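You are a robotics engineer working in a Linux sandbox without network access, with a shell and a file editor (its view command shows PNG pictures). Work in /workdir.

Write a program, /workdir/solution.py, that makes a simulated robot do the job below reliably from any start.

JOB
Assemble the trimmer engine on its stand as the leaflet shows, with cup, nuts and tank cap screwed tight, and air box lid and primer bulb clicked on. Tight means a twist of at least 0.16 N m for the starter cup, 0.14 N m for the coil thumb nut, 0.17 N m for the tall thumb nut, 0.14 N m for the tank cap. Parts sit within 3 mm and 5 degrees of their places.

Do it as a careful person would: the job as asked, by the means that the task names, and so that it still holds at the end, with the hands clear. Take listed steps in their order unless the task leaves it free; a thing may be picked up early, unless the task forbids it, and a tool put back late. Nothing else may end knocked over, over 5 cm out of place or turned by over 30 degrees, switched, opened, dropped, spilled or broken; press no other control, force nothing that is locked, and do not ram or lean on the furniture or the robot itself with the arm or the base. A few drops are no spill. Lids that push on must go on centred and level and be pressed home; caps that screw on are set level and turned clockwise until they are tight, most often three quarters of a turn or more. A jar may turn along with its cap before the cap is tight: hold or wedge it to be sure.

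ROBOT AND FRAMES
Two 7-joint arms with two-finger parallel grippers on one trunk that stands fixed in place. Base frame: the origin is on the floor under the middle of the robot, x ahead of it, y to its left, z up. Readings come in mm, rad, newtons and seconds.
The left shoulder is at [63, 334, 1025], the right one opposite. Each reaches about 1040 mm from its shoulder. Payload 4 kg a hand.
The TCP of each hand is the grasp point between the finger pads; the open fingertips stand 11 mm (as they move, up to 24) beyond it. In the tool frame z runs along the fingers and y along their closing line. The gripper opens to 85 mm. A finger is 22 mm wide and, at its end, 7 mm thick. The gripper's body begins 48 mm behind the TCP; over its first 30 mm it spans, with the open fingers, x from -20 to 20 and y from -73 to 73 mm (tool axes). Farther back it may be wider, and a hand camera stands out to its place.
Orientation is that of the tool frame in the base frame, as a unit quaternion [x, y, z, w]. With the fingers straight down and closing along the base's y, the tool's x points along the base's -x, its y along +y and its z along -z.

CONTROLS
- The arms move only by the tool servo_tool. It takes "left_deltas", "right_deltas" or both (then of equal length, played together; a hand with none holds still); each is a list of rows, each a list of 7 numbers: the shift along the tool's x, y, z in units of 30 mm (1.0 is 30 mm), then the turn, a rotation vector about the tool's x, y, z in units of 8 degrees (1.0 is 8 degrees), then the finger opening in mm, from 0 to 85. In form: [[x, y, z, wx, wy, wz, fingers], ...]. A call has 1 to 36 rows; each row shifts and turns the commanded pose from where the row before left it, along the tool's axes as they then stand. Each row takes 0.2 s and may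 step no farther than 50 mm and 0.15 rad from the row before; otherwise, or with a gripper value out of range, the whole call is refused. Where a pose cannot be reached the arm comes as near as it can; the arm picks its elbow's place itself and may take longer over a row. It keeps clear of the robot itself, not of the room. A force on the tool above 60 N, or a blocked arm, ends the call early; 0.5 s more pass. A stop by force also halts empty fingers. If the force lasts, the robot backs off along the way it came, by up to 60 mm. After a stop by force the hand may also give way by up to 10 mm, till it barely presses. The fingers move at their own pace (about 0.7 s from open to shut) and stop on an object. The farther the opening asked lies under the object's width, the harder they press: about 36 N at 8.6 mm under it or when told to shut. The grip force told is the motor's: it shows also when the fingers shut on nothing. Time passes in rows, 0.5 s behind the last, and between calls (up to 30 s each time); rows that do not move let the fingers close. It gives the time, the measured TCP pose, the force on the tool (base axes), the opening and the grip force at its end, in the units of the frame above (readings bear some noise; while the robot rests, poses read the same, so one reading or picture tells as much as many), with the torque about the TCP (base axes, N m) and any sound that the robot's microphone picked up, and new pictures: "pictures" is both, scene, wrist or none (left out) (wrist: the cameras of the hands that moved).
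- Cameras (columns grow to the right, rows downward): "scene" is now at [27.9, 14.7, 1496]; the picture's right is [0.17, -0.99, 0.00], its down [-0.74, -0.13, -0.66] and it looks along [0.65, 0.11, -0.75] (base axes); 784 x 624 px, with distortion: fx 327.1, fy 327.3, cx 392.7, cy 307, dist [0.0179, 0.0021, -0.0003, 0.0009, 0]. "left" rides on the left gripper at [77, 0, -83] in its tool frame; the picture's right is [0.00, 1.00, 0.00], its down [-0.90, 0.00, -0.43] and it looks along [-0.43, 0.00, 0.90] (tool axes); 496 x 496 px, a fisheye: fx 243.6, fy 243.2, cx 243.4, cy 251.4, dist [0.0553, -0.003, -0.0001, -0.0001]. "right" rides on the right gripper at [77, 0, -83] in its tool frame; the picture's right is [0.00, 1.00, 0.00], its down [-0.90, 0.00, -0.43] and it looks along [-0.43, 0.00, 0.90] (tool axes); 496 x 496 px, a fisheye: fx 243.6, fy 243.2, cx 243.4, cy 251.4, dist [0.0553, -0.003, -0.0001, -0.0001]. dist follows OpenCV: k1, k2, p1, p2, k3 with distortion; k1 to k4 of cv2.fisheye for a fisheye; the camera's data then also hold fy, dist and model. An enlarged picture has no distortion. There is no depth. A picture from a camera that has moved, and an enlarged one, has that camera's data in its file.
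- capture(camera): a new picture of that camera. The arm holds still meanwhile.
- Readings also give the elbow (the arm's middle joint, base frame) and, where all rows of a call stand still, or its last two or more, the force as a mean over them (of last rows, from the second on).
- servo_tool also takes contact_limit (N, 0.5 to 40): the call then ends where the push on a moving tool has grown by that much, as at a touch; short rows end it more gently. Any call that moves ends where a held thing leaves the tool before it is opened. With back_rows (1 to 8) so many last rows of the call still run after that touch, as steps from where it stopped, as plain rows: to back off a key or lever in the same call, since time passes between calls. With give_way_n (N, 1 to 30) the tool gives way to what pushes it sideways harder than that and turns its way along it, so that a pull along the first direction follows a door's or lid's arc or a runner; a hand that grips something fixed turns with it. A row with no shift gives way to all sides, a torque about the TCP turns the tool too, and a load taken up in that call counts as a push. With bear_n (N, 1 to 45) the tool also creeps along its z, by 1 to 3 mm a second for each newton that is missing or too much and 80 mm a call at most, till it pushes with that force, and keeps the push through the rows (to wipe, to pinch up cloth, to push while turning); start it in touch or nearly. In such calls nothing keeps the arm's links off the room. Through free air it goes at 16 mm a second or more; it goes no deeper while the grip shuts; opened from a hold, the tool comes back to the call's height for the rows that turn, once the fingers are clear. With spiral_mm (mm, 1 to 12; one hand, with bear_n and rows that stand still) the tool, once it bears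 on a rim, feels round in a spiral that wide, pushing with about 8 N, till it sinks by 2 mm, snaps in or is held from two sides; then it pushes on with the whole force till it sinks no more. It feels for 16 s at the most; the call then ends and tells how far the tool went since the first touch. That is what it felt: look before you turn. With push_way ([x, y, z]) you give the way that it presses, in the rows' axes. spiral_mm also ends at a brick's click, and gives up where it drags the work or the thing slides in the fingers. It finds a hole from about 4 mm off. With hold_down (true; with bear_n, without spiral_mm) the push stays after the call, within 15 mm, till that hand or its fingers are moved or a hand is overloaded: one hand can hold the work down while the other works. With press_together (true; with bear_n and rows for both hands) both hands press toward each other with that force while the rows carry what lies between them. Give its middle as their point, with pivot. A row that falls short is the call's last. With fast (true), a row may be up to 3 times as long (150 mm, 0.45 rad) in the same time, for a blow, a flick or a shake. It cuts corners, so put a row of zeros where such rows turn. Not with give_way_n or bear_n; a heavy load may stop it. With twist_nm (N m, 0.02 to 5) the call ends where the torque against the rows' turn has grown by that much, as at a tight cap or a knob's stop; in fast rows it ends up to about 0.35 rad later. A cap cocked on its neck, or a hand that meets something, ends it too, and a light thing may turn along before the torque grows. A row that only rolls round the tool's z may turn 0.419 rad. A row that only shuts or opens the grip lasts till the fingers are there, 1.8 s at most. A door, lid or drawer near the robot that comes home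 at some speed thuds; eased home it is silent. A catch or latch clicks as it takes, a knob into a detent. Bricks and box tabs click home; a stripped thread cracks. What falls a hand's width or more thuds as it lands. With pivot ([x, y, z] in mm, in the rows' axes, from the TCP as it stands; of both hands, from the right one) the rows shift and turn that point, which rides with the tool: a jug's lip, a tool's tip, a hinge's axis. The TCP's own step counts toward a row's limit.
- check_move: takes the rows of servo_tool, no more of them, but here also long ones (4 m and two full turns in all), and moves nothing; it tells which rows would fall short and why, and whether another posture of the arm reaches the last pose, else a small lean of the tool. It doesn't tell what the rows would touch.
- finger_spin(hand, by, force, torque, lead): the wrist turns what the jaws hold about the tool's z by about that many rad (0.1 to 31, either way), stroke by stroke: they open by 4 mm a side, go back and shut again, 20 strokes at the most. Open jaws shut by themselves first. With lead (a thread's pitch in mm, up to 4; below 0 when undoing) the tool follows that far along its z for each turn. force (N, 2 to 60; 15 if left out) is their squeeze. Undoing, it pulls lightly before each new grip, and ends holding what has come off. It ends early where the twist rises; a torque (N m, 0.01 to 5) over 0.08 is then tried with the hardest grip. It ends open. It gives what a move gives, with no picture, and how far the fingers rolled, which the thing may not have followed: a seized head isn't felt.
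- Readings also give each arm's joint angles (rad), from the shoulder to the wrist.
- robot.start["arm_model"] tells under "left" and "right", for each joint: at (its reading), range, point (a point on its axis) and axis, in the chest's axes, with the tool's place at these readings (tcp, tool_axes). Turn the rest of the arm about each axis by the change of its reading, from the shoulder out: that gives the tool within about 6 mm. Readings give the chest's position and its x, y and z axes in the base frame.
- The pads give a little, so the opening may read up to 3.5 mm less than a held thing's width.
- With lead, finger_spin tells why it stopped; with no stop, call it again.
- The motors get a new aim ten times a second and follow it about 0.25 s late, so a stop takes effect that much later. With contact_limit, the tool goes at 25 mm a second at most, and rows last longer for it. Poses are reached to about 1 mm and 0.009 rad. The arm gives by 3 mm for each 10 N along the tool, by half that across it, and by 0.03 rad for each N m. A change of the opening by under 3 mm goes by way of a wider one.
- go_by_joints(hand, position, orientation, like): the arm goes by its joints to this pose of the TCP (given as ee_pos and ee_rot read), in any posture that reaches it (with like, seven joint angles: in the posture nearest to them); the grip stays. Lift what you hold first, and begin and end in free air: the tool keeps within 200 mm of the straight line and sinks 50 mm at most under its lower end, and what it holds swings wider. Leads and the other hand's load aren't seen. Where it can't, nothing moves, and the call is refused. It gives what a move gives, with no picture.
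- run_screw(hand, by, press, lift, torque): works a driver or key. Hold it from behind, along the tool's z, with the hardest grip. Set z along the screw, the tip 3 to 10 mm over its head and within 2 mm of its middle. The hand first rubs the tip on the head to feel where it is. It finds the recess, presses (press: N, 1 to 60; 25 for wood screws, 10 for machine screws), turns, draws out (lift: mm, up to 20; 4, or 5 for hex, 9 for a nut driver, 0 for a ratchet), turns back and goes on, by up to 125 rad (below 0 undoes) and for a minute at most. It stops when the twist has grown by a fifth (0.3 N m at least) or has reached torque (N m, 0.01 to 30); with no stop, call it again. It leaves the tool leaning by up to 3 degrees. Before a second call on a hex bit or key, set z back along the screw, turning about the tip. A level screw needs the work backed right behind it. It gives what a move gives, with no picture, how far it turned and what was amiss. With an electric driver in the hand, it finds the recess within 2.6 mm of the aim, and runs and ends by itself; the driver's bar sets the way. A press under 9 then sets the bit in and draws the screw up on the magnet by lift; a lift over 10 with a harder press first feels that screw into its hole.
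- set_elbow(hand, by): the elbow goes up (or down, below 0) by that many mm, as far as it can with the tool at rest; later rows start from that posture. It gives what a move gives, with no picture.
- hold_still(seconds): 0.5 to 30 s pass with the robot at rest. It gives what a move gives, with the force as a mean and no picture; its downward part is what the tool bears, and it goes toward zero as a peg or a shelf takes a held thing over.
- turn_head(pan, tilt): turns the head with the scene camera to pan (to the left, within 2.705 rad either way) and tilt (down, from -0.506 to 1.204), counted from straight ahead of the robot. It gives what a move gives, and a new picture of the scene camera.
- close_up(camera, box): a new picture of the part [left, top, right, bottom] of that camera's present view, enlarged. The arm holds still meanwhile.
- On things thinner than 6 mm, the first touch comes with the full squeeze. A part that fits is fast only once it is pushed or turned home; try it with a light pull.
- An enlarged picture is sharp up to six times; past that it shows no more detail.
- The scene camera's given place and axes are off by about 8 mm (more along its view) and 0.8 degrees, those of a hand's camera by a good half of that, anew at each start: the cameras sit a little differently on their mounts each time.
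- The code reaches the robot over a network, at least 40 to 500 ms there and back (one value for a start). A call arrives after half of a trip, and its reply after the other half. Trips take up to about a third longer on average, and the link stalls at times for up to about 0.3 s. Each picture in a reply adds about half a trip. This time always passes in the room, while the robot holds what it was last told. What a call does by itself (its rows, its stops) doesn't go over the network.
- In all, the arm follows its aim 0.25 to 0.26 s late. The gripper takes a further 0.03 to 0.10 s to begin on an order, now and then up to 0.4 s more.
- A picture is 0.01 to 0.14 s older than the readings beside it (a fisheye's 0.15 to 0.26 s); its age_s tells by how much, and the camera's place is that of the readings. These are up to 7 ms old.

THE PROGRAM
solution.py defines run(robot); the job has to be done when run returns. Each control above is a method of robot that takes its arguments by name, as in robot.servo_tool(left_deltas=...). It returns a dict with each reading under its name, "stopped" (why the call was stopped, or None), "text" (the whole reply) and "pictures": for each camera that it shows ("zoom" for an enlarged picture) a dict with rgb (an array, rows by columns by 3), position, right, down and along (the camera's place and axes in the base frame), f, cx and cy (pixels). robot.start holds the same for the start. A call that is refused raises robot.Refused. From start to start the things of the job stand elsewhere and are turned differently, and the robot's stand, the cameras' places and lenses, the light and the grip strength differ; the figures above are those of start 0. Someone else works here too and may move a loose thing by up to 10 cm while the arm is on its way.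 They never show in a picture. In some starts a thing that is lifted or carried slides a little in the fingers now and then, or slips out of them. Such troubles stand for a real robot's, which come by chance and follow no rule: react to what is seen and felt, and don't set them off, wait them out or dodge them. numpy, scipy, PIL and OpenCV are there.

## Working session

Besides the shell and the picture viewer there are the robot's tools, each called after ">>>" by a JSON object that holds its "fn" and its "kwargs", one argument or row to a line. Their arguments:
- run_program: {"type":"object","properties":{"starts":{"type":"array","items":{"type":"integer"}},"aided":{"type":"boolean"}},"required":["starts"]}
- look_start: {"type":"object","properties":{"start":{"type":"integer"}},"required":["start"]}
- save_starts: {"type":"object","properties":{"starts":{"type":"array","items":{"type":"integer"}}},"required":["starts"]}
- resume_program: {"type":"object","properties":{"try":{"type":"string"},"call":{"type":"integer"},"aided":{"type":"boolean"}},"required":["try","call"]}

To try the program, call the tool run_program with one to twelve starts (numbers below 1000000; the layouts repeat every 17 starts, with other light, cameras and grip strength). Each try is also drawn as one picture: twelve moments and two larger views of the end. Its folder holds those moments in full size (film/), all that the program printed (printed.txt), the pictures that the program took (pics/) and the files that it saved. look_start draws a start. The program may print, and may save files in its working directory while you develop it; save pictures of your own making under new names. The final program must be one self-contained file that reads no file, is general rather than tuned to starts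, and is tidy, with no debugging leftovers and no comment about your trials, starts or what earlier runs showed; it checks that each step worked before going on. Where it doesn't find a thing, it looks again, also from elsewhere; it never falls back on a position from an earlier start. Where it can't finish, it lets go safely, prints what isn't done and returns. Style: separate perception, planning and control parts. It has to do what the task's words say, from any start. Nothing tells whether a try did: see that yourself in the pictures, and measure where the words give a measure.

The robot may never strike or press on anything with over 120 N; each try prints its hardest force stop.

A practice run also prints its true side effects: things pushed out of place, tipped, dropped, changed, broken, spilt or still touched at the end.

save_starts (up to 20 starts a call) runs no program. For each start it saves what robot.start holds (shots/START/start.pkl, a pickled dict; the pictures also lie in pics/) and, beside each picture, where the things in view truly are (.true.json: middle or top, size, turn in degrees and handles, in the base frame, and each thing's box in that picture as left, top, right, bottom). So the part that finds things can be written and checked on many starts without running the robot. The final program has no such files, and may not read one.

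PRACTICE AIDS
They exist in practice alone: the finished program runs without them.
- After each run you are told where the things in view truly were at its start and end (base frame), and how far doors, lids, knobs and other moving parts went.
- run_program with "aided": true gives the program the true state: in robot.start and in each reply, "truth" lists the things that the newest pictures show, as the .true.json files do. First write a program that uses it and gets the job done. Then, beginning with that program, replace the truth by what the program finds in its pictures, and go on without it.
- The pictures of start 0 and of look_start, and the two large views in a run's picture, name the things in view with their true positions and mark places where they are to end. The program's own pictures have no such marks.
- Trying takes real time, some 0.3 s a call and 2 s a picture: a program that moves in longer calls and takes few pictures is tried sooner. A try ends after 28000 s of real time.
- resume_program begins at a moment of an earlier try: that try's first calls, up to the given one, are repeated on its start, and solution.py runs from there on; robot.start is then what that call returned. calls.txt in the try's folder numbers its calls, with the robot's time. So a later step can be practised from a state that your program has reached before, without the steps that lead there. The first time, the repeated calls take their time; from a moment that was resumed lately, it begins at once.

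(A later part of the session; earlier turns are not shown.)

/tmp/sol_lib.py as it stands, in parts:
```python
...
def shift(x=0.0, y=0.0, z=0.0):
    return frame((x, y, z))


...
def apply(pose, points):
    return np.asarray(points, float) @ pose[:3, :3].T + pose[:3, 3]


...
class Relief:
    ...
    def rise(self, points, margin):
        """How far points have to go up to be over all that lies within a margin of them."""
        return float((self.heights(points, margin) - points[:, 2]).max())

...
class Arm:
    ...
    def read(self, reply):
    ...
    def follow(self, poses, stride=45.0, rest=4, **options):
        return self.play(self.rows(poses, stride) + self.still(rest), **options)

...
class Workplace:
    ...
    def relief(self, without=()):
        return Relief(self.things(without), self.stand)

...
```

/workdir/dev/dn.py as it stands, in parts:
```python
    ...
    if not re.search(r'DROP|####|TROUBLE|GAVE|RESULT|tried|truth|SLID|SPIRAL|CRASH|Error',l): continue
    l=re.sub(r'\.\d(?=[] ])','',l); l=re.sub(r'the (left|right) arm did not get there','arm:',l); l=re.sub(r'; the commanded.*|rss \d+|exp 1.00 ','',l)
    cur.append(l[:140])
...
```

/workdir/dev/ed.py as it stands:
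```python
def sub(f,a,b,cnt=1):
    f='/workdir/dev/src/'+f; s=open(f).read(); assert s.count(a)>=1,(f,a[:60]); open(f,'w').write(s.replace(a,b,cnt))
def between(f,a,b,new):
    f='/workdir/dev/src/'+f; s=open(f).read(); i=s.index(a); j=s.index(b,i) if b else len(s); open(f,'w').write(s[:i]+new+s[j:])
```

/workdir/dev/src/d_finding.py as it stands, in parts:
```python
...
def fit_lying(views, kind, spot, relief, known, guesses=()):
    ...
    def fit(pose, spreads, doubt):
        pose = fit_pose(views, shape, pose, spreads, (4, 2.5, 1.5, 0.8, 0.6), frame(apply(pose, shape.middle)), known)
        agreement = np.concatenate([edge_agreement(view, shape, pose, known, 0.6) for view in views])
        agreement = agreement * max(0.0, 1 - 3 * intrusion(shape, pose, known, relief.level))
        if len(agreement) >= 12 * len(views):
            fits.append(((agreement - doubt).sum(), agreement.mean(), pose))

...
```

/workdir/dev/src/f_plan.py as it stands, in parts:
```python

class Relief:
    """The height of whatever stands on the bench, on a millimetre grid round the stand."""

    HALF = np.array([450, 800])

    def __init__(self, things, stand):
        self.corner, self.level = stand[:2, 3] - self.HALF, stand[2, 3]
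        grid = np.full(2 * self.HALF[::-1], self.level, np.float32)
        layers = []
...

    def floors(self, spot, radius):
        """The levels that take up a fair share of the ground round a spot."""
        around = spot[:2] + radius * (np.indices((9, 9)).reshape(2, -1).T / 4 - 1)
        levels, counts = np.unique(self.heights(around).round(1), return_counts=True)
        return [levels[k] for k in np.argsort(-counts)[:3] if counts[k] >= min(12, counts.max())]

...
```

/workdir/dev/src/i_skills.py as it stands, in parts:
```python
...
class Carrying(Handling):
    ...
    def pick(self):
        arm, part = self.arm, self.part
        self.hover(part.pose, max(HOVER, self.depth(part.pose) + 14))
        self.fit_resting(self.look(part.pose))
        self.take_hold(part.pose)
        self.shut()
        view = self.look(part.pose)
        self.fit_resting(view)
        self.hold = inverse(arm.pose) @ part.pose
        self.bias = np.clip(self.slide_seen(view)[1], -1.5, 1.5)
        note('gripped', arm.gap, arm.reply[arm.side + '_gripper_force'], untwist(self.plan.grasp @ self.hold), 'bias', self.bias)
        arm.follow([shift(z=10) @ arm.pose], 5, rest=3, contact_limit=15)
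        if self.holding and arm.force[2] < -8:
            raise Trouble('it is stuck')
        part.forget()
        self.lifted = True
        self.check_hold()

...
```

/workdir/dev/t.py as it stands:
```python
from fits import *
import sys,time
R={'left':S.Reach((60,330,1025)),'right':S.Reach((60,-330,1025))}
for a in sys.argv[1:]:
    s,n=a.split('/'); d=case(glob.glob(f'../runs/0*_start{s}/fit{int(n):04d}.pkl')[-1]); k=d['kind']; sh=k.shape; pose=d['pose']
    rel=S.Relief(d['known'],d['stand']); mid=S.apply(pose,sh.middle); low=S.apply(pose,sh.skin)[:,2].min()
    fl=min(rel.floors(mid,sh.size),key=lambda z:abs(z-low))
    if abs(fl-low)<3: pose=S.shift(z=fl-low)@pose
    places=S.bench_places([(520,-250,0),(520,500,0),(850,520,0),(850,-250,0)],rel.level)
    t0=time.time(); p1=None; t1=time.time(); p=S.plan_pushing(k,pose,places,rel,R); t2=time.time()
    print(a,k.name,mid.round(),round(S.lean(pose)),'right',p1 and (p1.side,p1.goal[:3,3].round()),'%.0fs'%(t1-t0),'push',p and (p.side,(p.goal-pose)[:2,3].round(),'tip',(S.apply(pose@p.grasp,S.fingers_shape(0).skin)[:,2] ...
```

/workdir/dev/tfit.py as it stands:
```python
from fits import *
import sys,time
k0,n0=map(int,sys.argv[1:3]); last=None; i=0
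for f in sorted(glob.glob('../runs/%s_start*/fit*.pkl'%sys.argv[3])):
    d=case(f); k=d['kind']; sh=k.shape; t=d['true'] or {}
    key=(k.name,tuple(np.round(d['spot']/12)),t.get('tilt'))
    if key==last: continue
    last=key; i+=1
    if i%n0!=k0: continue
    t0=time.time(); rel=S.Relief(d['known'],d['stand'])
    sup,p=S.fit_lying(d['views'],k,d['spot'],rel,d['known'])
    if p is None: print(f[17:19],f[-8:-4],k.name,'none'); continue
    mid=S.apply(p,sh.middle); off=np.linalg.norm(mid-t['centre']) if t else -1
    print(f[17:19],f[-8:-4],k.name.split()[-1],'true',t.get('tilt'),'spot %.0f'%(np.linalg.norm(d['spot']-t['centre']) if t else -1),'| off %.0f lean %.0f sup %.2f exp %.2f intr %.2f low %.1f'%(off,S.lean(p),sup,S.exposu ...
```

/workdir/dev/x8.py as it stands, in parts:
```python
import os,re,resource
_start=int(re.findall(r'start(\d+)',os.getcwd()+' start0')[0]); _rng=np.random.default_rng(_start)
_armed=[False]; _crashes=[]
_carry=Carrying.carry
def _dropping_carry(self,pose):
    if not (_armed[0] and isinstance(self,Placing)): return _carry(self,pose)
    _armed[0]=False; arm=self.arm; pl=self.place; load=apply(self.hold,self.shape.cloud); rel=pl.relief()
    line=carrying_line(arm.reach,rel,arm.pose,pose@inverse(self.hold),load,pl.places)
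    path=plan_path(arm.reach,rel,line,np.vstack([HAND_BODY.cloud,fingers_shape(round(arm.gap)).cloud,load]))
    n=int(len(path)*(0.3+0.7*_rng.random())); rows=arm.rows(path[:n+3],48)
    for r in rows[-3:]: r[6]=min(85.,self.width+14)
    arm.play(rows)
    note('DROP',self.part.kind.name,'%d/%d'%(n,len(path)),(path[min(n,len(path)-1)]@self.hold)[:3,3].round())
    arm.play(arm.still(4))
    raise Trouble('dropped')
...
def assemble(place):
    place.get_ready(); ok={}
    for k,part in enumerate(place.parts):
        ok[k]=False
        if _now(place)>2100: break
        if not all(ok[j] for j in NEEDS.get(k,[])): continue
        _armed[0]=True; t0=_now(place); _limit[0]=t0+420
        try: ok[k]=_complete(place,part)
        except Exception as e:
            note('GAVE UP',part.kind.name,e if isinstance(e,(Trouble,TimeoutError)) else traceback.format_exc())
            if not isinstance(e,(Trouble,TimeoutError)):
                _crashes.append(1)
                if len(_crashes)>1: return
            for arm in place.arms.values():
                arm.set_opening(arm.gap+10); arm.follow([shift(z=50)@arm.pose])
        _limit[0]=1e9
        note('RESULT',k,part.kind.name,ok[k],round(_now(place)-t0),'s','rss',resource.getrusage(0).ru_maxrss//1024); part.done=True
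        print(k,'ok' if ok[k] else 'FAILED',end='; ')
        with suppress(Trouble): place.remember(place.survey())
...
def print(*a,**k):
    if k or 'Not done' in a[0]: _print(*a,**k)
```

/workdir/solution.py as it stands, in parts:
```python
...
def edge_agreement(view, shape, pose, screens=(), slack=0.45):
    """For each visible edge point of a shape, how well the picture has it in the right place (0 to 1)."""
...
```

```bash
cd /workdir/dev; python3 - <<'E'
from ed import *
sub('i_skills.py',"""        arm.follow([shift(z=10) @ arm.pose], 5, rest=3, contact_limit=15)
""","""        sunk = self.place.relief(without=[part]).rise(apply(part.pose, self.shape.cloud), 0)
        arm.follow([shift(z=10 + max(0.0, sunk)) @ arm.pose], 5, rest=3, contact_limit=15)
""")
s=open('x8.py').read()
s=s.replace("'Not done' in a[0]","'Not done' in str(a[0])")
s=s.replace("n=int(len(path)*(0.3+0.7*_rng.random()));","n=min(len(path),int(_rng.integers(6,13)) if _rng.random()<0.65 else int(len(path)*(0.3+0.7*_rng.random())));")
s=s.replace("_limit[0]=t0+420","_limit[0]=t0+600").replace(">2100",">2300")
head,rest=s.split("_armed=[False]",1)
s=head+"if _start not in FULL:\n"+''.join('    '+l for l in ("_armed=[False]"+rest).splitlines(True))
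s=s.replace("import os,re,resource","import os,re,resource\nFULL=(41,54,37+17*2,35+17)")
open('x8.py','w').write(s)
E
sleep 540; tail -n +31 /tmp/fit0.txt | awk '{ if ($7<120) print }' | sed 's/ exp 1.00//; s/ intr 0.00//' | cut -c1-120
```

```text
30 0848 cover true 26 spot 116 | off 98 lean 0 sup 0.11 exp 0.78 intr 0.17 low 739.8 [687. 105. 771.] 37s
30 0892 cover true 18 spot 115 | off 163 lean 59 sup 0.34 intr 0.01 low 722.9 [892. 132. 807.] 39s
30 0898 cover true 18 spot 70 | off 2 lean 18 sup 0.93 low 793.5 [733. 135. 846.] 36s
30 0904 cover true 18 spot 55 | off 1 lean 18 sup 0.90 low 793.6 [733. 135. 846.] 44s
30 0919 cover true 17 spot 27 | off 1 lean 17 sup 0.92 low 794.5 [733. 135. 846.] 34s
31 0078 flywheel true 0 spot 35 | off 1 lean 0 sup 0.77 low 739.6 [565. 119. 754.] 5s
31 0119 cup true 0 spot 3 | off 1 lean 0 sup 0.93 low 739.6 [576. 176. 748.] 5s
31 0163 spacer true 90 spot 92 | off 100 lean 90 sup 0.19 low 799.6 [742. 113. 807.] 4s
31 0169 spacer true 90 spot 6 | off 2 lean 90 sup 0.88 low 747.1 [727. 197. 754.] 4s
31 0366 bulb true None spot -1 | off -1 lean 0 sup 0.96 low 739.6 [ 699. -123.  750.] 1s
31 0408 filter true 0 spot 8 | off 1 lean 0 sup 0.92 low 739.6 [ 687. -112.  749.] 7s
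31 0450 lid true 0 spot 4 | off 1 lean 0 sup 0.97 low 739.6 [ 676. -132.  750.] 5s
31 0492 mount true 0 spot 4 | off 1 lean 0 sup 0.83 low 739.6 [682. 290. 749.] 7s
31 0532 mount true 111 spot 71 | off 71 lean 90 sup 0.33 low 759.6 [670. 219. 770.] 7s
31 0538 mount true 111 spot 2 | off 1 lean 114 sup 0.80 low 738.6 [688. 283. 748.] 9s
31 0578 mount true 111 spot 2 | off 1 lean 111 sup 0.70 low 739.6 [680. 370. 749.] 7s
31 0604 mount true 0 spot 4 | off 1 lean 0 sup 0.88 low 739.6 [560. -45. 749.] 5s
31 0646 tank true 0 spot 16 | off 1 lean 0 sup 0.78 low 739.6 [622. 360. 773.] 15s
31 0689 cap true None spot -1 | off -1 lean 0 sup 0.82 low 739.6 [634. 365. 749.] 6s
31 0714 cap true None spot -1 | off -1 lean 91 sup 0.88 low 740.7 [583. -44. 761.] 5s
31 0741 cap true None spot -1 | off -1 lean 180 sup 0.84 low 739.6 [ 741. -257.  749.] 4s
31 0767 cap true None spot -1 | off -1 lean 89 sup 0.86 low 740.7 [560.  65. 761.] 4s
31 0795 cap true None spot -1 | off -1 lean 0 sup 0.85 low 739.6 [592. 399. 749.] 5s
31 0822 cap true None spot -1 | off -1 lean 90 sup 0.81 low 739.6 [591. 393. 760.] 6s
32 0072 flywheel true 0 spot 14 | off 1 lean 0 sup 0.82 low 739.6 [607. 304. 754.] 9s
32 0120 cup true 0 spot 2 | off 0 lean 0 sup 0.93 low 739.6 [560. 118. 748.] 1s
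32 0161 spacer true 0 spot 3 | off 1 lean 0 sup 0.98 low 739.6 [583. 124. 745.] 1s
32 0203 spacer true 90 spot 4 | off 1 lean 90 sup 0.91 low 739.6 [568. -38. 747.] 4s
32 0227 spacer true 180 spot 4 | off 1 lean 0 sup 0.98 low 739.6 [ 754. -245.  745.] 1s
32 0270 coil true 0 spot 5 | off 1 lean 0 sup 0.87 low 739.6 [589. -83. 749.] 23s
32 0316 nut true 17 spot 54 | off 51 lean 76 sup 0.49 exp 0.74 intr 0.11 low 799.6 [745. 114. 808.] 8s
32 0322 nut true 17 spot 13 | off 1 lean 16 sup 0.96 low 821.0 [703. 128. 833.] 11s
32 0370 nut true 75 spot 1 | off 1 lean 76 sup 0.92 low 747.1 [839.  20. 756.] 5s
32 0386 nut true 75 spot 1 | off 1 lean 76 sup 0.92 low 747.1 [837.  14. 756.] 6s
32 0522 bulb true None spot -1 | off -1 lean 0 sup 0.94 low 739.6 [605. -89. 750.] 1s
32 0563 filter true 180 spot 93 | off 82 lean 0 sup 0.46 exp 0.62 low 747.1 [768. -17. 756.] 10s
32 0569 filter true 180 spot 4 | off 0 lean 0 sup 1.00 low 739.6 [756. -97. 749.] 2s
32 0610 lid true 0 spot 3 | off 1 lean 0 sup 0.96 low 739.6 [ 680. -126.  750.] 6s
32 0652 mount true 0 spot 4 | off 1 lean 0 sup 0.93 low 739.6 [670. 287. 749.] 5s
32 0692 mount true 0 spot 88 | off 78 lean 90 sup 0.29 intr 0.01 low 759.6 [658. 232. 770.] 7s
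32 0698 mount true 0 spot 3 | off 1 lean 0 sup 0.93 low 739.6 [650. 307. 749.] 1s
32 0740 tank true 15 spot 93 | off 0 lean 15 sup 0.94 low 785.0 [779. 387. 827.] 14s
32 0746 tank true 15 spot 84 | off 0 lean 15 sup 0.92 low 784.8 [779. 387. 827.] 24s
32 0752 tank true 15 spot 105 | off 90 lean 0 sup 0.25 exp 0.81 intr 0.02 low 739.6 [735. 331. 773.] 23s
```

```bash
cd /workdir/dev; pkill -f tfit.py; python3 - <<'E'
from ed import *
sub('d_finding.py',"""        agreement = np.concatenate([edge_agreement(view, shape, pose, known, 0.6) for view in views])
        agreement = agreement * max""","""        agreement = np.concatenate([edge_agreement(view, shape, pose, known, 0.6) for view in views])
        pose = relief.settled(shape, pose)
        agreement = agreement * max""")
R='e_reach.py' if 'class Relief' in open('/workdir/dev/src/e_reach.py').read() else 'f_plan.py'
sub(R,"    def floors(self",'''    def settled(self, shape, pose):
        """A shape's pose, raised if its lowest point lies a little under the relief."""
        points = apply(pose, shape.skin)
        sunk = self.rise(points[[points[:, 2].argmin()]], 0)
        return shift(z=sunk * (0 < sunk < 3)) @ pose

    def floors(self''')
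s=open('x8.py').read().replace("FULL=(41,54,37+17*2,35+17)","FULL=(18,24)"); open('x8.py','w').write(s)
E
python3 build.py harness.py x8.py; python3 t.py 35/357 | cut -c1-100; python3 -m pyflakes ../solution.py 2>/dev/null | head
```

```text
35/357 coil spacer [742. 201. 754.] 90 right None 0s push ('left', array([66.,  0.]), 'tip', np.floa
```

>>> {"fn": "run_program", "kwargs": {
  "starts": [18,24,38,39,40,41,42,43],
  "aided": true
}}

```text
start 18: the program ran to its end; ended at 1864 s after 755 calls; force stops 0; side effects: none; picture: runs/031_start18/film.png
truly, at the start (base frame, mm): finned flywheel middle [568.0, 331.0, 754.0], turned -118.0 degrees; coil spacer middle [616.0, 202.0, 745.0], turned -87.0 degrees; coil spacer middle [569.0, 114.0, 745.0], turned -106.0 degrees; ignition coil middle [534.0, -108.0, 749.0], turned -81.0 degrees; fan cover middle [772.0, 367.0, 771.0], turned -85.0 degrees; pull starter middle [779.0, -144.0, 756.0], turned -86.0 degrees; pleated filter middle [647.0, -102.0, 749.0], turned -125.0 degrees; tank mount middle [511.0, 449.0, 749.0], turned -104.0 degrees; tank mount middle [652.0, 446.0, 749.0], turned -99.0 degrees; fuel tank middle [756.0, 524.0, 773.0], turned -87.0 degrees; starter cup middle [563.0, 206.0, 748.0], turned -89.0 degrees; coil thumb nut middle [609.0, 95.0, 751.0], turned -122.0 degrees; coil thumb nut middle [588.0, -12.0, 751.0], turned -63.0 degrees; tall thumb nut middle [869.0, -182.0, 752.0], turned -79.0 degrees; tall thumb nut middle [722.0, -306.0, 752.0], turned -59.0 degrees; air box lid middle [632.0, -251.0, 750.0], turned -76.0 degrees
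truly, at the end (base frame, mm): finned flywheel middle [695.0, 100.0, 817.0], turned -137.0 degrees; coil spacer middle [757.0, 126.0, 805.0], turned -89.0 degrees; ignition coil middle [758.0, 100.0, 819.0], turned -89.0 degrees; fan cover middle [715.0, 100.0, 831.0], turned -90.0 degrees; pull starter middle [682.0, 100.0, 869.0], turned -90.0 degrees; pleated filter middle [761.0, -16.0, 795.0], turned -90.0 degrees; tank mount middle [769.0, 222.0, 769.0], turned -130.0 degrees; tank mount middle [661.0, 222.0, 769.0], turned -135.0 degrees; fuel tank middle [715.0, 221.0, 801.0], turned -90.0 degrees; starter cup middle [695.0, 100.0, 840.0], turned -69.0 degrees; coil thumb nut middle [757.0, 74.0, 829.0], turned -125.0 degrees; coil thumb nut middle [757.0, 126.0, 829.0], turned -54.0 degrees; tall thumb nut middle [695.0, 36.0, 871.0], turned -35.0 degrees; tall thumb nut middle [695.0, 164.0, 871.0], turned -56.0 degrees; air box lid middle [761.0, -16.0, 800.0], turned -90.0 degrees; primer bulb middle [691.0, -16.0, 796.0], turned -84.0 degrees
starter cup: tightened to 0.26 N m or more
coil thumb nut: tightened to 0.22 N m or more
coil thumb nut: tightened to 0.22 N m or more
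fuel tank: the left arm did not get there (stopped in row 8 (left hand): the held thing left the tool; the commanded pose is now the measured one)
tank cap: tightened to 0.22 N m or more
fan cover: the left arm did not get there (stopped in row 13 (left hand): the held thing left the tool; the commanded pose is now the measured one)
tall thumb nut: tightened to 0.27 N m or more
tall thumb nut: tightened to 0.27 N m or more
The engine is assembled.

start 24: the program ran to its end; ended at 1922 s after 708 calls; force stops 0; side effects: none; picture: runs/031_start24/film.png
truly, at the start (base frame, mm): finned flywheel middle [601.0, 343.0, 754.0], turned -124.0 degrees; coil spacer middle [618.0, 59.0, 745.0], turned -56.0 degrees; coil spacer middle [573.0, 70.0, 745.0], turned -61.0 degrees; ignition coil middle [561.0, -79.0, 749.0], turned -66.0 degrees; fan cover middle [765.0, 340.0, 771.0], turned -94.0 degrees; pull starter middle [870.0, -149.0, 756.0], turned -82.0 degrees; pleated filter middle [651.0, -156.0, 749.0], turned -116.0 degrees; tank mount middle [612.0, 481.0, 749.0], turned -73.0 degrees; tank mount middle [545.0, 476.0, 749.0], turned -87.0 degrees; fuel tank middle [899.0, 517.0, 773.0], turned -62.0 degrees; starter cup middle [531.0, 234.0, 748.0], turned -80.0 degrees; coil thumb nut middle [547.0, 32.0, 751.0], turned -89.0 degrees; coil thumb nut middle [520.0, 115.0, 751.0], turned -75.0 degrees; tall thumb nut middle [758.0, -213.0, 752.0], turned -97.0 degrees; tall thumb nut middle [696.0, -336.0, 752.0], turned -115.0 degrees; air box lid middle [684.0, -239.0, 750.0], turned -96.0 degrees
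truly, at the end (base frame, mm): finned flywheel middle [695.0, 100.0, 817.0], turned -145.0 degrees; coil spacer middle [757.0, 74.0, 805.0], turned -67.0 degrees; coil spacer middle [757.0, 126.0, 805.0], turned -46.0 degrees; ignition coil middle [758.0, 100.0, 819.0], turned -90.0 degrees; fan cover middle [716.0, 99.0, 831.0], turned -90.0 degrees; pull starter middle [681.0, 100.0, 869.0], turned -90.0 degrees; pleated filter middle [761.0, -16.0, 795.0], turned -90.0 degrees; tank mount middle [769.0, 222.0, 769.0], turned -89.0 degrees; tank mount middle [661.0, 222.0, 769.0], turned -133.0 degrees; fuel tank middle [715.0, 222.0, 801.0], turned -91.0 degrees; starter cup middle [695.0, 100.0, 840.0], turned -67.0 degrees; coil thumb nut middle [757.0, 74.0, 829.0], turned -93.0 degrees; coil thumb nut middle [757.0, 126.0, 829.0], turned -107.0 degrees; tall thumb nut middle [695.0, 36.0, 871.0], turned -53.0 degrees; tall thumb nut middle [695.0, 164.0, 871.0], turned -64.0 degrees; air box lid middle [761.0, -16.0, 799.0], turned -90.0 degrees
starter cup: tightened to 0.26 N m or more
coil thumb nut: tightened to 0.22 N m or more
coil thumb nut: tightened to 0.22 N m or more
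tank cap: tightened to 0.22 N m or more
tall thumb nut: tightened to 0.27 N m or more
tall thumb nut: tightened to 0.27 N m or more
The engine is assembled.

start 38: the program ran to its end; ended at 2253 s after 983 calls; force stops 0; side effects: none; picture: runs/031_start38/film.png
truly, at the start (base frame, mm): finned flywheel middle [586.0, 338.0, 754.0], turned -85.0 degrees; coil spacer middle [617.0, 71.0, 745.0], turned -74.0 degrees; coil spacer middle [569.0, 130.0, 745.0], turned -73.0 degrees; ignition coil middle [589.0, -105.0, 749.0], turned -94.0 degrees; fan cover middle [755.0, 346.0, 771.0], turned -66.0 degrees; pull starter middle [857.0, -134.0, 756.0], turned -73.0 degrees; pleated filter middle [664.0, -113.0, 749.0], turned -78.0 degrees; tank mount middle [617.0, 425.0, 749.0], turned -98.0 degrees; tank mount middle [534.0, 536.0, 749.0], turned -78.0 degrees; fuel tank middle [829.0, 519.0, 773.0], turned -114.0 degrees; starter cup middle [578.0, 210.0, 748.0], turned -97.0 degrees; coil thumb nut middle [619.0, 143.0, 751.0], turned -112.0 degrees; coil thumb nut middle [559.0, 22.0, 751.0], turned -104.0 degrees; tall thumb nut middle [670.0, -258.0, 752.0], turned -112.0 degrees; tall thumb nut middle [782.0, -270.0, 752.0], turned -110.0 degrees; air box lid middle [650.0, -192.0, 750.0], turned -102.0 degrees
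truly, at the end (base frame, mm): finned flywheel middle [695.0, 100.0, 817.0], turned -98.0 degrees; coil spacer middle [757.0, 74.0, 805.0], turned 112.0 degrees; coil spacer middle [757.0, 126.0, 805.0], turned 48.0 degrees; ignition coil middle [757.0, 100.0, 819.0], turned -90.0 degrees; fan cover middle [541.0, 481.0, 771.0], turned 83.0 degrees; pull starter middle [857.0, -134.0, 756.0], turned -73.0 degrees; pleated filter middle [761.0, -16.0, 795.0], turned -90.0 degrees; tank mount middle [769.0, 222.0, 769.0], turned -125.0 degrees; tank mount middle [661.0, 222.0, 769.0], turned -122.0 degrees; fuel tank middle [715.0, 222.0, 801.0], turned -91.0 degrees; starter cup middle [695.0, 100.0, 844.0], turned 4.0 degrees; coil thumb nut middle [757.0, 74.0, 834.0], turned 167.0 degrees; coil thumb nut middle [757.0, 126.0, 834.0], turned -126.0 degrees; tall thumb nut middle [670.0, -258.0, 752.0], turned -112.0 degrees; tall thumb nut middle [782.0, -270.0, 752.0], turned -110.0 degrees; air box lid middle [761.0, -16.0, 800.0], turned -90.0 degrees
0 ok; 1 ok; 2 ok; 3 ok; 4 ok; 5 ok; 6 ok; 7 ok; 8 ok; 9 ok; 10 ok; 11 ok; 12 ok; 13 ok; 14 FAILED; Not done: pull starter, tall thumb nut, tall thumb nut

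start 39: the program ran to its end; ended at 2367 s after 1067 calls; force stops 0; side effects: none; picture: runs/031_start39/film.png
truly, at the start (base frame, mm): finned flywheel middle [573.0, 345.0, 754.0], turned -94.0 degrees; coil spacer middle [600.0, 258.0, 745.0], turned -56.0 degrees; coil spacer middle [607.0, -9.0, 745.0], turned -97.0 degrees; ignition coil middle [579.0, -98.0, 749.0], turned -85.0 degrees; fan cover middle [747.0, 350.0, 771.0], turned -93.0 degrees; pull starter middle [861.0, -146.0, 756.0], turned -89.0 degrees; pleated filter middle [730.0, -94.0, 749.0], turned -85.0 degrees; tank mount middle [539.0, 429.0, 749.0], turned -111.0 degrees; tank mount middle [624.0, 557.0, 749.0], turned -96.0 degrees; fuel tank middle [745.0, 496.0, 773.0], turned -77.0 degrees; starter cup middle [538.0, 250.0, 748.0], turned -88.0 degrees; coil thumb nut middle [612.0, 116.0, 751.0], turned -115.0 degrees; coil thumb nut middle [522.0, 118.0, 751.0], turned -74.0 degrees; tall thumb nut middle [764.0, -228.0, 752.0], turned -84.0 degrees; tall thumb nut middle [919.0, -284.0, 752.0], turned -115.0 degrees; air box lid middle [636.0, -203.0, 750.0], turned -102.0 degrees
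truly, at the end (base frame, mm): finned flywheel middle [695.0, 100.0, 817.0], turned -122.0 degrees; coil spacer middle [757.0, 126.0, 805.0], turned -74.0 degrees; coil spacer middle [690.0, 57.0, 753.0], turned 78.0 degrees; ignition coil middle [579.0, -98.0, 749.0], turned -85.0 degrees; fan cover middle [747.0, 350.0, 771.0], turned -93.0 degrees; pull starter middle [861.0, -146.0, 756.0], turned -89.0 degrees; pleated filter middle [761.0, -16.0, 795.0], turned 90.0 degrees; tank mount middle [661.0, 222.0, 769.0], turned -122.0 degrees; tank mount middle [769.0, 222.0, 769.0], turned -121.0 degrees; fuel tank middle [551.0, 314.0, 773.0], turned -91.0 degrees; starter cup middle [695.0, 100.0, 844.0], turned -75.0 degrees; coil thumb nut middle [580.0, 88.0, 751.0], turned 14.0 degrees; coil thumb nut middle [522.0, 118.0, 751.0], turned -74.0 degrees; tall thumb nut middle [764.0, -228.0, 752.0], turned -84.0 degrees; tall thumb nut middle [919.0, -284.0, 752.0], turned -115.0 degrees; air box lid middle [761.0, -16.0, 799.0], turned -90.0 degrees
0 ok; 1 ok; 2 ok; 3 FAILED; 7 ok; 8 ok; 9 ok; 10 ok; 11 ok; Not done: ignition coil, coil thumb nut, coil thumb nut, fuel tank, tank cap, fan cover, pull starter, tall thumb nut, tall thumb nut

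start 40: the program did not end by itself; ended at 171 s after 69 calls; force stops 0; side effects: en flywheel on the floor; picture: runs/031_start40/film.png
truly, at the start (base frame, mm): finned flywheel middle [579.0, 346.0, 754.0], turned -107.0 degrees; coil spacer middle [610.0, 48.0, 745.0], turned -114.0 degrees; coil spacer middle [546.0, 91.0, 745.0], turned -78.0 degrees; ignition coil middle [571.0, -88.0, 749.0], turned -102.0 degrees; fan cover middle [766.0, 357.0, 771.0], turned -72.0 degrees; pull starter middle [820.0, -161.0, 756.0], turned -74.0 degrees; pleated filter middle [703.0, -88.0, 749.0], turned -89.0 degrees; tank mount middle [640.0, 432.0, 749.0], turned -84.0 degrees; tank mount middle [526.0, 478.0, 749.0], turned -86.0 degrees; fuel tank middle [862.0, 539.0, 773.0], turned -115.0 degrees; starter cup middle [569.0, 231.0, 748.0], turned -93.0 degrees; coil thumb nut middle [549.0, 28.0, 751.0], turned -93.0 degrees; coil thumb nut middle [599.0, -8.0, 751.0], turned -95.0 degrees; tall thumb nut middle [709.0, -270.0, 752.0], turned -99.0 degrees; tall thumb nut middle [776.0, -294.0, 752.0], turned -91.0 degrees; air box lid middle [636.0, -254.0, 750.0], turned -85.0 degrees
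truly, at the end (base frame, mm): finned flywheel middle [163.0, 308.0, 14.0], turned 15.0 degrees; coil spacer middle [610.0, 48.0, 745.0], turned -114.0 degrees; coil spacer middle [546.0, 91.0, 745.0], turned -78.0 degrees; ignition coil middle [571.0, -88.0, 749.0], turned -102.0 degrees; fan cover middle [766.0, 357.0, 771.0], turned -72.0 degrees; pull starter middle [820.0, -161.0, 756.0], turned -74.0 degrees; pleated filter middle [703.0, -88.0, 749.0], turned -89.0 degrees; tank mount middle [640.0, 432.0, 749.0], turned -84.0 degrees; tank mount middle [526.0, 478.0, 749.0], turned -86.0 degrees; fuel tank middle [862.0, 539.0, 773.0], turned -115.0 degrees; starter cup middle [559.0, 261.0, 748.0], turned -108.0 degrees; coil thumb nut middle [549.0, 28.0, 751.0], turned -93.0 degrees; coil thumb nut middle [599.0, -8.0, 751.0], turned -95.0 degrees; tall thumb nut middle [709.0, -270.0, 752.0], turned -99.0 degrees; tall thumb nut middle [776.0, -294.0, 752.0], turned -91.0 degrees; air box lid middle [636.0, -254.0, 750.0], turned -85.0 degrees

start 41: the program ran to its end; ended at 2432 s after 951 calls; force stops 0; side effects: none; picture: runs/031_start41/film.png
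truly, at the start (base frame, mm): finned flywheel middle [601.0, 343.0, 754.0], turned -124.0 degrees; coil spacer middle [618.0, 59.0, 745.0], turned -56.0 degrees; coil spacer middle [573.0, 70.0, 745.0], turned -61.0 degrees; ignition coil middle [561.0, -79.0, 749.0], turned -66.0 degrees; fan cover middle [765.0, 340.0, 771.0], turned -94.0 degrees; pull starter middle [870.0, -149.0, 756.0], turned -82.0 degrees; pleated filter middle [651.0, -156.0, 749.0], turned -116.0 degrees; tank mount middle [612.0, 481.0, 749.0], turned -73.0 degrees; tank mount middle [545.0, 476.0, 749.0], turned -87.0 degrees; fuel tank middle [899.0, 517.0, 773.0], turned -62.0 degrees; starter cup middle [531.0, 234.0, 748.0], turned -80.0 degrees; coil thumb nut middle [547.0, 32.0, 751.0], turned -89.0 degrees; coil thumb nut middle [520.0, 115.0, 751.0], turned -75.0 degrees; tall thumb nut middle [758.0, -213.0, 752.0], turned -97.0 degrees; tall thumb nut middle [696.0, -336.0, 752.0], turned -115.0 degrees; air box lid middle [684.0, -239.0, 750.0], turned -96.0 degrees
truly, at the end (base frame, mm): finned flywheel middle [695.0, 100.0, 817.0], turned 173.0 degrees; coil spacer middle [757.0, 74.0, 805.0], turned -27.0 degrees; coil spacer middle [645.0, 98.0, 754.0], turned 44.0 degrees; ignition coil middle [561.0, -79.0, 749.0], turned -66.0 degrees; fan cover middle [716.0, 99.0, 831.0], turned -90.0 degrees; pull starter middle [682.0, 100.0, 869.0], turned -90.0 degrees; pleated filter middle [761.0, -16.0, 795.0], turned 90.0 degrees; tank mount middle [661.0, 222.0, 769.0], turned -102.0 degrees; tank mount middle [769.0, 222.0, 769.0], turned -128.0 degrees; fuel tank middle [715.0, 222.0, 801.0], turned -90.0 degrees; starter cup middle [695.0, 100.0, 844.0],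 turned -102.0 degrees; coil thumb nut middle [547.0, 32.0, 751.0], turned -89.0 degrees; coil thumb nut middle [514.0, 99.0, 748.0], turned -41.0 degrees; tall thumb nut middle [695.0, 36.0, 877.0], turned -96.0 degrees; tall thumb nut middle [695.0, 164.0, 877.0], turned -159.0 degrees; air box lid middle [761.0, -16.0, 799.0], turned 90.0 degrees
0 ok; 1 ok; 2 FAILED; 3 ok; 7 ok; 8 ok; 9 ok; 10 ok; 11 ok; 12 ok; 13 ok; 14 ok; 15 ok; 16 ok; 17 ok; Not done: ignition coil, coil thumb nut, coil thumb nut

start 42: the program ran to its end; ended at 2304 s after 1011 calls; force stops 0; side effects: none; picture: runs/031_start42/film.png
truly, at the start (base frame, mm): finned flywheel middle [570.0, 332.0, 754.0], turned -77.0 degrees; coil spacer middle [598.0, 167.0, 745.0], turned -82.0 degrees; coil spacer middle [558.0, -1.0, 745.0], turned -104.0 degrees; ignition coil middle [541.0, -115.0, 749.0], turned -70.0 degrees; fan cover middle [737.0, 358.0, 771.0], turned -97.0 degrees; pull starter middle [790.0, -174.0, 756.0], turned -86.0 degrees; pleated filter middle [683.0, -164.0, 749.0], turned -79.0 degrees; tank mount middle [572.0, 428.0, 749.0], turned -97.0 degrees; tank mount middle [642.0, 569.0, 749.0], turned -59.0 degrees; fuel tank middle [758.0, 510.0, 773.0], turned -116.0 degrees; starter cup middle [552.0, 228.0, 748.0], turned -78.0 degrees; coil thumb nut middle [609.0, -82.0, 751.0], turned -74.0 degrees; coil thumb nut middle [552.0, 42.0, 751.0], turned -65.0 degrees; tall thumb nut middle [744.0, -306.0, 752.0], turned -111.0 degrees; tall thumb nut middle [809.0, -333.0, 752.0], turned -98.0 degrees; air box lid middle [628.0, -246.0, 750.0], turned -118.0 degrees
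truly, at the end (base frame, mm): finned flywheel middle [695.0, 100.0, 817.0], turned -83.0 degrees; coil spacer middle [757.0, 126.0, 805.0], turned -166.0 degrees; coil spacer middle [757.0, 74.0, 805.0], turned -131.0 degrees; ignition coil middle [757.0, 100.0, 819.0], turned -90.0 degrees; fan cover middle [737.0, 363.0, 771.0], turned -97.0 degrees; pull starter middle [790.0, -174.0, 756.0], turned -86.0 degrees; pleated filter middle [761.0, -16.0, 795.0], turned -90.0 degrees; tank mount middle [769.0, 222.0, 769.0], turned -82.0 degrees; tank mount middle [661.0, 222.0, 769.0], turned -89.0 degrees; fuel tank middle [715.0, 222.0, 801.0], turned -90.0 degrees; starter cup middle [695.0, 100.0, 844.0], turned -48.0 degrees; coil thumb nut middle [757.0, 126.0, 834.0], turned -63.0 degrees; coil thumb nut middle [757.0, 74.0, 834.0], turned -153.0 degrees; tall thumb nut middle [744.0, -306.0, 752.0], turned -111.0 degrees; tall thumb nut middle [809.0, -333.0, 752.0], turned -98.0 degrees; air box lid middle [761.0, -16.0, 799.0], turned -90.0 degrees
0 ok; 1 ok; 2 ok; 3 ok; 4 ok; 5 ok; 6 ok; 7 ok; 8 ok; 9 ok; 10 ok; 11 ok; 12 ok; 13 ok; Not done: fan cover, pull starter, tall thumb nut, tall thumb nut

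start 43: the program ran to its end; ended at 2822 s after 1149 calls; force stops 0; side effects: none; picture: runs/031_start43/film.png
truly, at the start (base frame, mm): finned flywheel middle [565.0, 354.0, 754.0], turned -80.0 degrees; coil spacer middle [514.0, 125.0, 745.0], turned -114.0 degrees; coil spacer middle [603.0, 98.0, 745.0], turned -68.0 degrees; ignition coil middle [576.0, -87.0, 749.0], turned -67.0 degrees; fan cover middle [739.0, 339.0, 771.0], turned -102.0 degrees; pull starter middle [784.0, -187.0, 756.0], turned -103.0 degrees; pleated filter middle [668.0, -105.0, 749.0], turned -83.0 degrees; tank mount middle [567.0, 443.0, 749.0], turned -58.0 degrees; tank mount middle [638.0, 577.0, 749.0], turned -67.0 degrees; fuel tank middle [746.0, 549.0, 773.0], turned -102.0 degrees; starter cup middle [591.0, 229.0, 748.0], turned -122.0 degrees; coil thumb nut middle [618.0, 49.0, 751.0], turned -70.0 degrees; coil thumb nut middle [520.0, 10.0, 751.0], turned -63.0 degrees; tall thumb nut middle [715.0, -340.0, 752.0], turned -112.0 degrees; tall thumb nut middle [940.0, -182.0, 752.0], turned -76.0 degrees; air box lid middle [650.0, -192.0, 750.0], turned -98.0 degrees
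truly, at the end (base frame, mm): finned flywheel middle [695.0, 100.0, 817.0], turned -94.0 degrees; coil spacer middle [757.0, 126.0, 805.0], turned -19.0 degrees; coil spacer middle [802.0, 63.0, 753.0], turned -117.0 degrees; ignition coil middle [576.0, -87.0, 749.0], turned -67.0 degrees; fan cover middle [741.0, 339.0, 771.0], turned -102.0 degrees; pull starter middle [784.0, -187.0, 756.0], turned -103.0 degrees; pleated filter middle [761.0, -16.0, 795.0], turned -90.0 degrees; tank mount middle [685.0, 289.0, 748.0], turned -135.0 degrees; tank mount middle [769.0, 222.0, 769.0], turned 109.0 degrees; fuel tank middle [746.0, 549.0, 773.0], turned -102.0 degrees; starter cup middle [695.0, 100.0, 844.0], turned -132.0 degrees; coil thumb nut middle [618.0, 49.0, 751.0], turned -70.0 degrees; coil thumb nut middle [520.0, 10.0, 751.0], turned -63.0 degrees; tall thumb nut middle [715.0, -340.0, 752.0], turned -112.0 degrees; tall thumb nut middle [940.0, -182.0, 752.0], turned -76.0 degrees; air box lid middle [761.0, -16.0, 799.0], turned -90.0 degrees
0 ok; 1 ok; 2 ok; 3 FAILED; 7 ok; 8 ok; 9 ok; 10 ok; 11 FAILED; Not done: ignition coil, coil thumb nut, coil thumb nut, fuel tank, tank cap, fan cover, pull starter, tall thumb nut, tall thumb nut
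```

```bash
cd /workdir && ls && wc -l src/*.py && ls runs 2>/dev/null | tail; ls -d */ | tail -30
```

```text
dev
pics
runs
shots
solution.py
start0
dev/
pics/
runs/
shots/
start0/wc: 'src/*.py': No such file or directory
```

```bash
cd /workdir && ls dev; wc -l dev/src/*.py; ls runs | tail -12; cat dev/dn.py; cat dev/build.py
```

```text
base.py
build.py
cal1.py
cal2.py
cal3.py
cal4.py
cal5_cam.pkl
cal5_mix.pkl
cal5_tool.pkl
cal_a.pkl
cal_all.pkl
data0.py
dn.py
dn.sh
ed.py
fake.py
fitparts.py
fits.py
fitstand.py
geo.py
harness.py
layouts.pkl
lg.py
m.png
m1.png
m2.png
mont.py
nt.sh
offline.py
pics.py
sh.py
showfit.py
solution_prev.py
src
src_v24
src_v27
src_v30
survey.py
t.py
tchg.py
tfind.py
tfit.py
tlook.py
tpath.py
tplan.py
tright.py
x1.py
x2.py
x3.py
x4.py
x7.py
x8.py
x_survey.py
   258 dev/src/a_geometry.py
   226 dev/src/b_models.py
   205 dev/src/c_view.py
   321 dev/src/d_finding.py
    99 dev/src/e_reach.py
   404 dev/src/f_plan.py
   157 dev/src/g_arm.py
   249 dev/src/h_work.py
   420 dev/src/i_skills.py
  2339 total
030_start34
030_start35
030_start36
030_start37
031_start18
031_start24
031_start38
031_start39
031_start40
031_start41
031_start42
031_start43
import sys,re
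# dn.py run [all] : per-part drop histories (failed or long ones only)
L=open(f'/workdir/runs/{sys.argv[1]}/notes.txt').read().split('\n'); cur=[]
for l in L:
    if not re.search(r'DROP|####|TROUBLE|GAVE|RESULT|tried|truth|SLID|SPIRAL|CRASH|Error',l): continue
    l=re.sub(r'\.\d(?=[] ])','',l); l=re.sub(r'the (left|right) arm did not get there','arm:',l); l=re.sub(r'; the commanded.*|rss \d+|exp 1.00 ','',l)
    cur.append(l[:140])
    if 'RESULT' in l:
        n=sum('####' in x for x in cur); t=sum('tried' in x for x in cur)
        if 'False' in l or n>4 or t>3 or len(sys.argv)>2:
            last=None
            for x in cur[1:]:
                if 'TROUBLE dropped' in x: continue
                if 'truth' in x:
                    k=x.split('truth')[1]
                    if k==last: continue
                    last=k
                print(x)
            print()
        else: print('   ok:',' | '.join([re.sub(r'.*DROP','',x) for x in cur if 'DROP' in x]+[re.sub(r'.*news \S+','',x) for x in cur if 'tried' in x]+[x.split('TROUBLE')[1] for x in cur if 'TROUBLE' in x and 'dropped' not in x]))
        cur=[]
import sys,glob,re
src=''.join(open(f).read() for f in sorted(glob.glob('/workdir/dev/src/*.py')))
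if len(sys.argv)==1:
    src=''.join(l for l in src.splitlines(True) if not re.match(r'\s*(note|state|dump)\(',l))
for t in sys.argv[1:]: src+='\n\n'+open('/workdir/dev/'+t).read()
compile(src,'solution.py','exec')
open('/workdir/solution.py','w').write(src)
```

```bash
cd /workdir && ls runs/031_start40; tail -30 runs/031_start40/printed.txt; tail -30 runs/031_start40/notes.txt; tail -5 runs/031_start40/calls.txt | cut -c1-300
```

```text
calls.log
calls.txt
film
film.png
notes.txt
pics
printed.txt
solution.py
v010.pkl
v016.pkl
v020.pkl
v026.pkl
v031.pkl
v035.pkl
v039.pkl
v045.pkl
v053.pkl
v057.pkl
v059.pkl
v068.pkl
28: travelled 10 [0.00 -0.80 1.4] [-0.69 0.35 -0.04 1.7 0.03 0.88 -0.06] 426 
29: travelled 23 [0.68 -0.35 1.2] [0.42 0.84 -0.34 1.0 0.33 0.91 -0.18] -209 
31:    stand [701.9 96.7 735.6]
32: travelled 7 [0.06 -0.52 0.51] [0.85 0.85 0.11 1.2 0.50 0.72 -1.1] -94 
33: travelled 6 [-0.51 0.18 0.21] [1.1 1.1 0.36 0.83 0.49 1.1 -1.5] -4 
35:    stand [695.4 98.2 733.7]
36: travelled 6 [0.61 0.60 -0.10] [0.87 0.84 0.15 1.3 0.56 0.58 -1.1] -94 
37: travelled 6 [0.44 -0.50 -0.10] [0.38 0.83 -0.36 1.3 0.49 0.56 -0.34] -219 
39:    stand [695.0 100.8 741.0]
40: travelled 6 [-0.88 -0.02 0.11] [-0.05 1.00 -0.84 1.3 0.49 0.56 0.39] -353 
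42: travelled 6 [0.67 -0.16 -0.48] [-0.01 1.1 -0.52 0.82 -0.32 1.1 1.5] -338 
45:    stand [694.9 100.0 739.0]
45: calibrated right [-6.0 4.1 -3.8 -0.15 -0.20 -0.57] [694.9 100.0 739.0] 0.27 0.94
46: travelled 13 [1.3 -0.15 0.19] [0.04 0.41 0.19 1.9 -0.73 0.48 1.1] -326 
47: travelled 13 [-1.4 -2.6 -0.80] [-0.06 0.43 0.87 1.8 -0.43 0.95 0.38] -346 
51: survey []
51: #### 0 flywheel Placing left tilt 8 8 grip 34 to [695.0 100.0 802.0] 0 from [579.0 346.0 739.0] 0
52: travelled 12 [1.6 0.86 -0.46] [-0.17 0.68 -0.21 1.7 0.22 0.63 -0.15] 380 
53: seen [0.19 0.43] 0.85
55: down [-0.96 -0.97 0.54] 
57: seen [-0.80 -0.77] 0.87
57: gripped 33.10 44.30 [-0.26 0.10 -0.56 -0.13 0.20 -0.04] bias [0.10 -0.07 -0.03 -0.27 -0.83 -0.00]
59: hold [0.56 0.08 -1.0 0.24 -1.0 0.00] 0.77 33.10
60: DROP flywheel 13/17 [668.0 128.0 877.0]
62: TROUBLE dropped
62: FIND flywheel
63: travelled 19 [-1.5 1.9 -0.90] [-0.65 0.35 0.02 1.7 -0.00 0.88 -0.02] 421 
66: survey [('starter cup', [559.0, 260.0, 739.0])]
67: travelled 18 [1.7 -1.7 -0.93] [0.17 0.63 -0.31 1.4 0.27 0.80 -0.20] 293 
69: travelled 6 [0.90 0.66 1.8] [0.40 0.55 -0.23 1.6 0.33 0.66 -0.45] 254 
65 158.5 s close_up
66 158.7 s close_up
67 167.6 s servo_tool
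68 167.8 s close_up
69 170.7 s servo_tool
```

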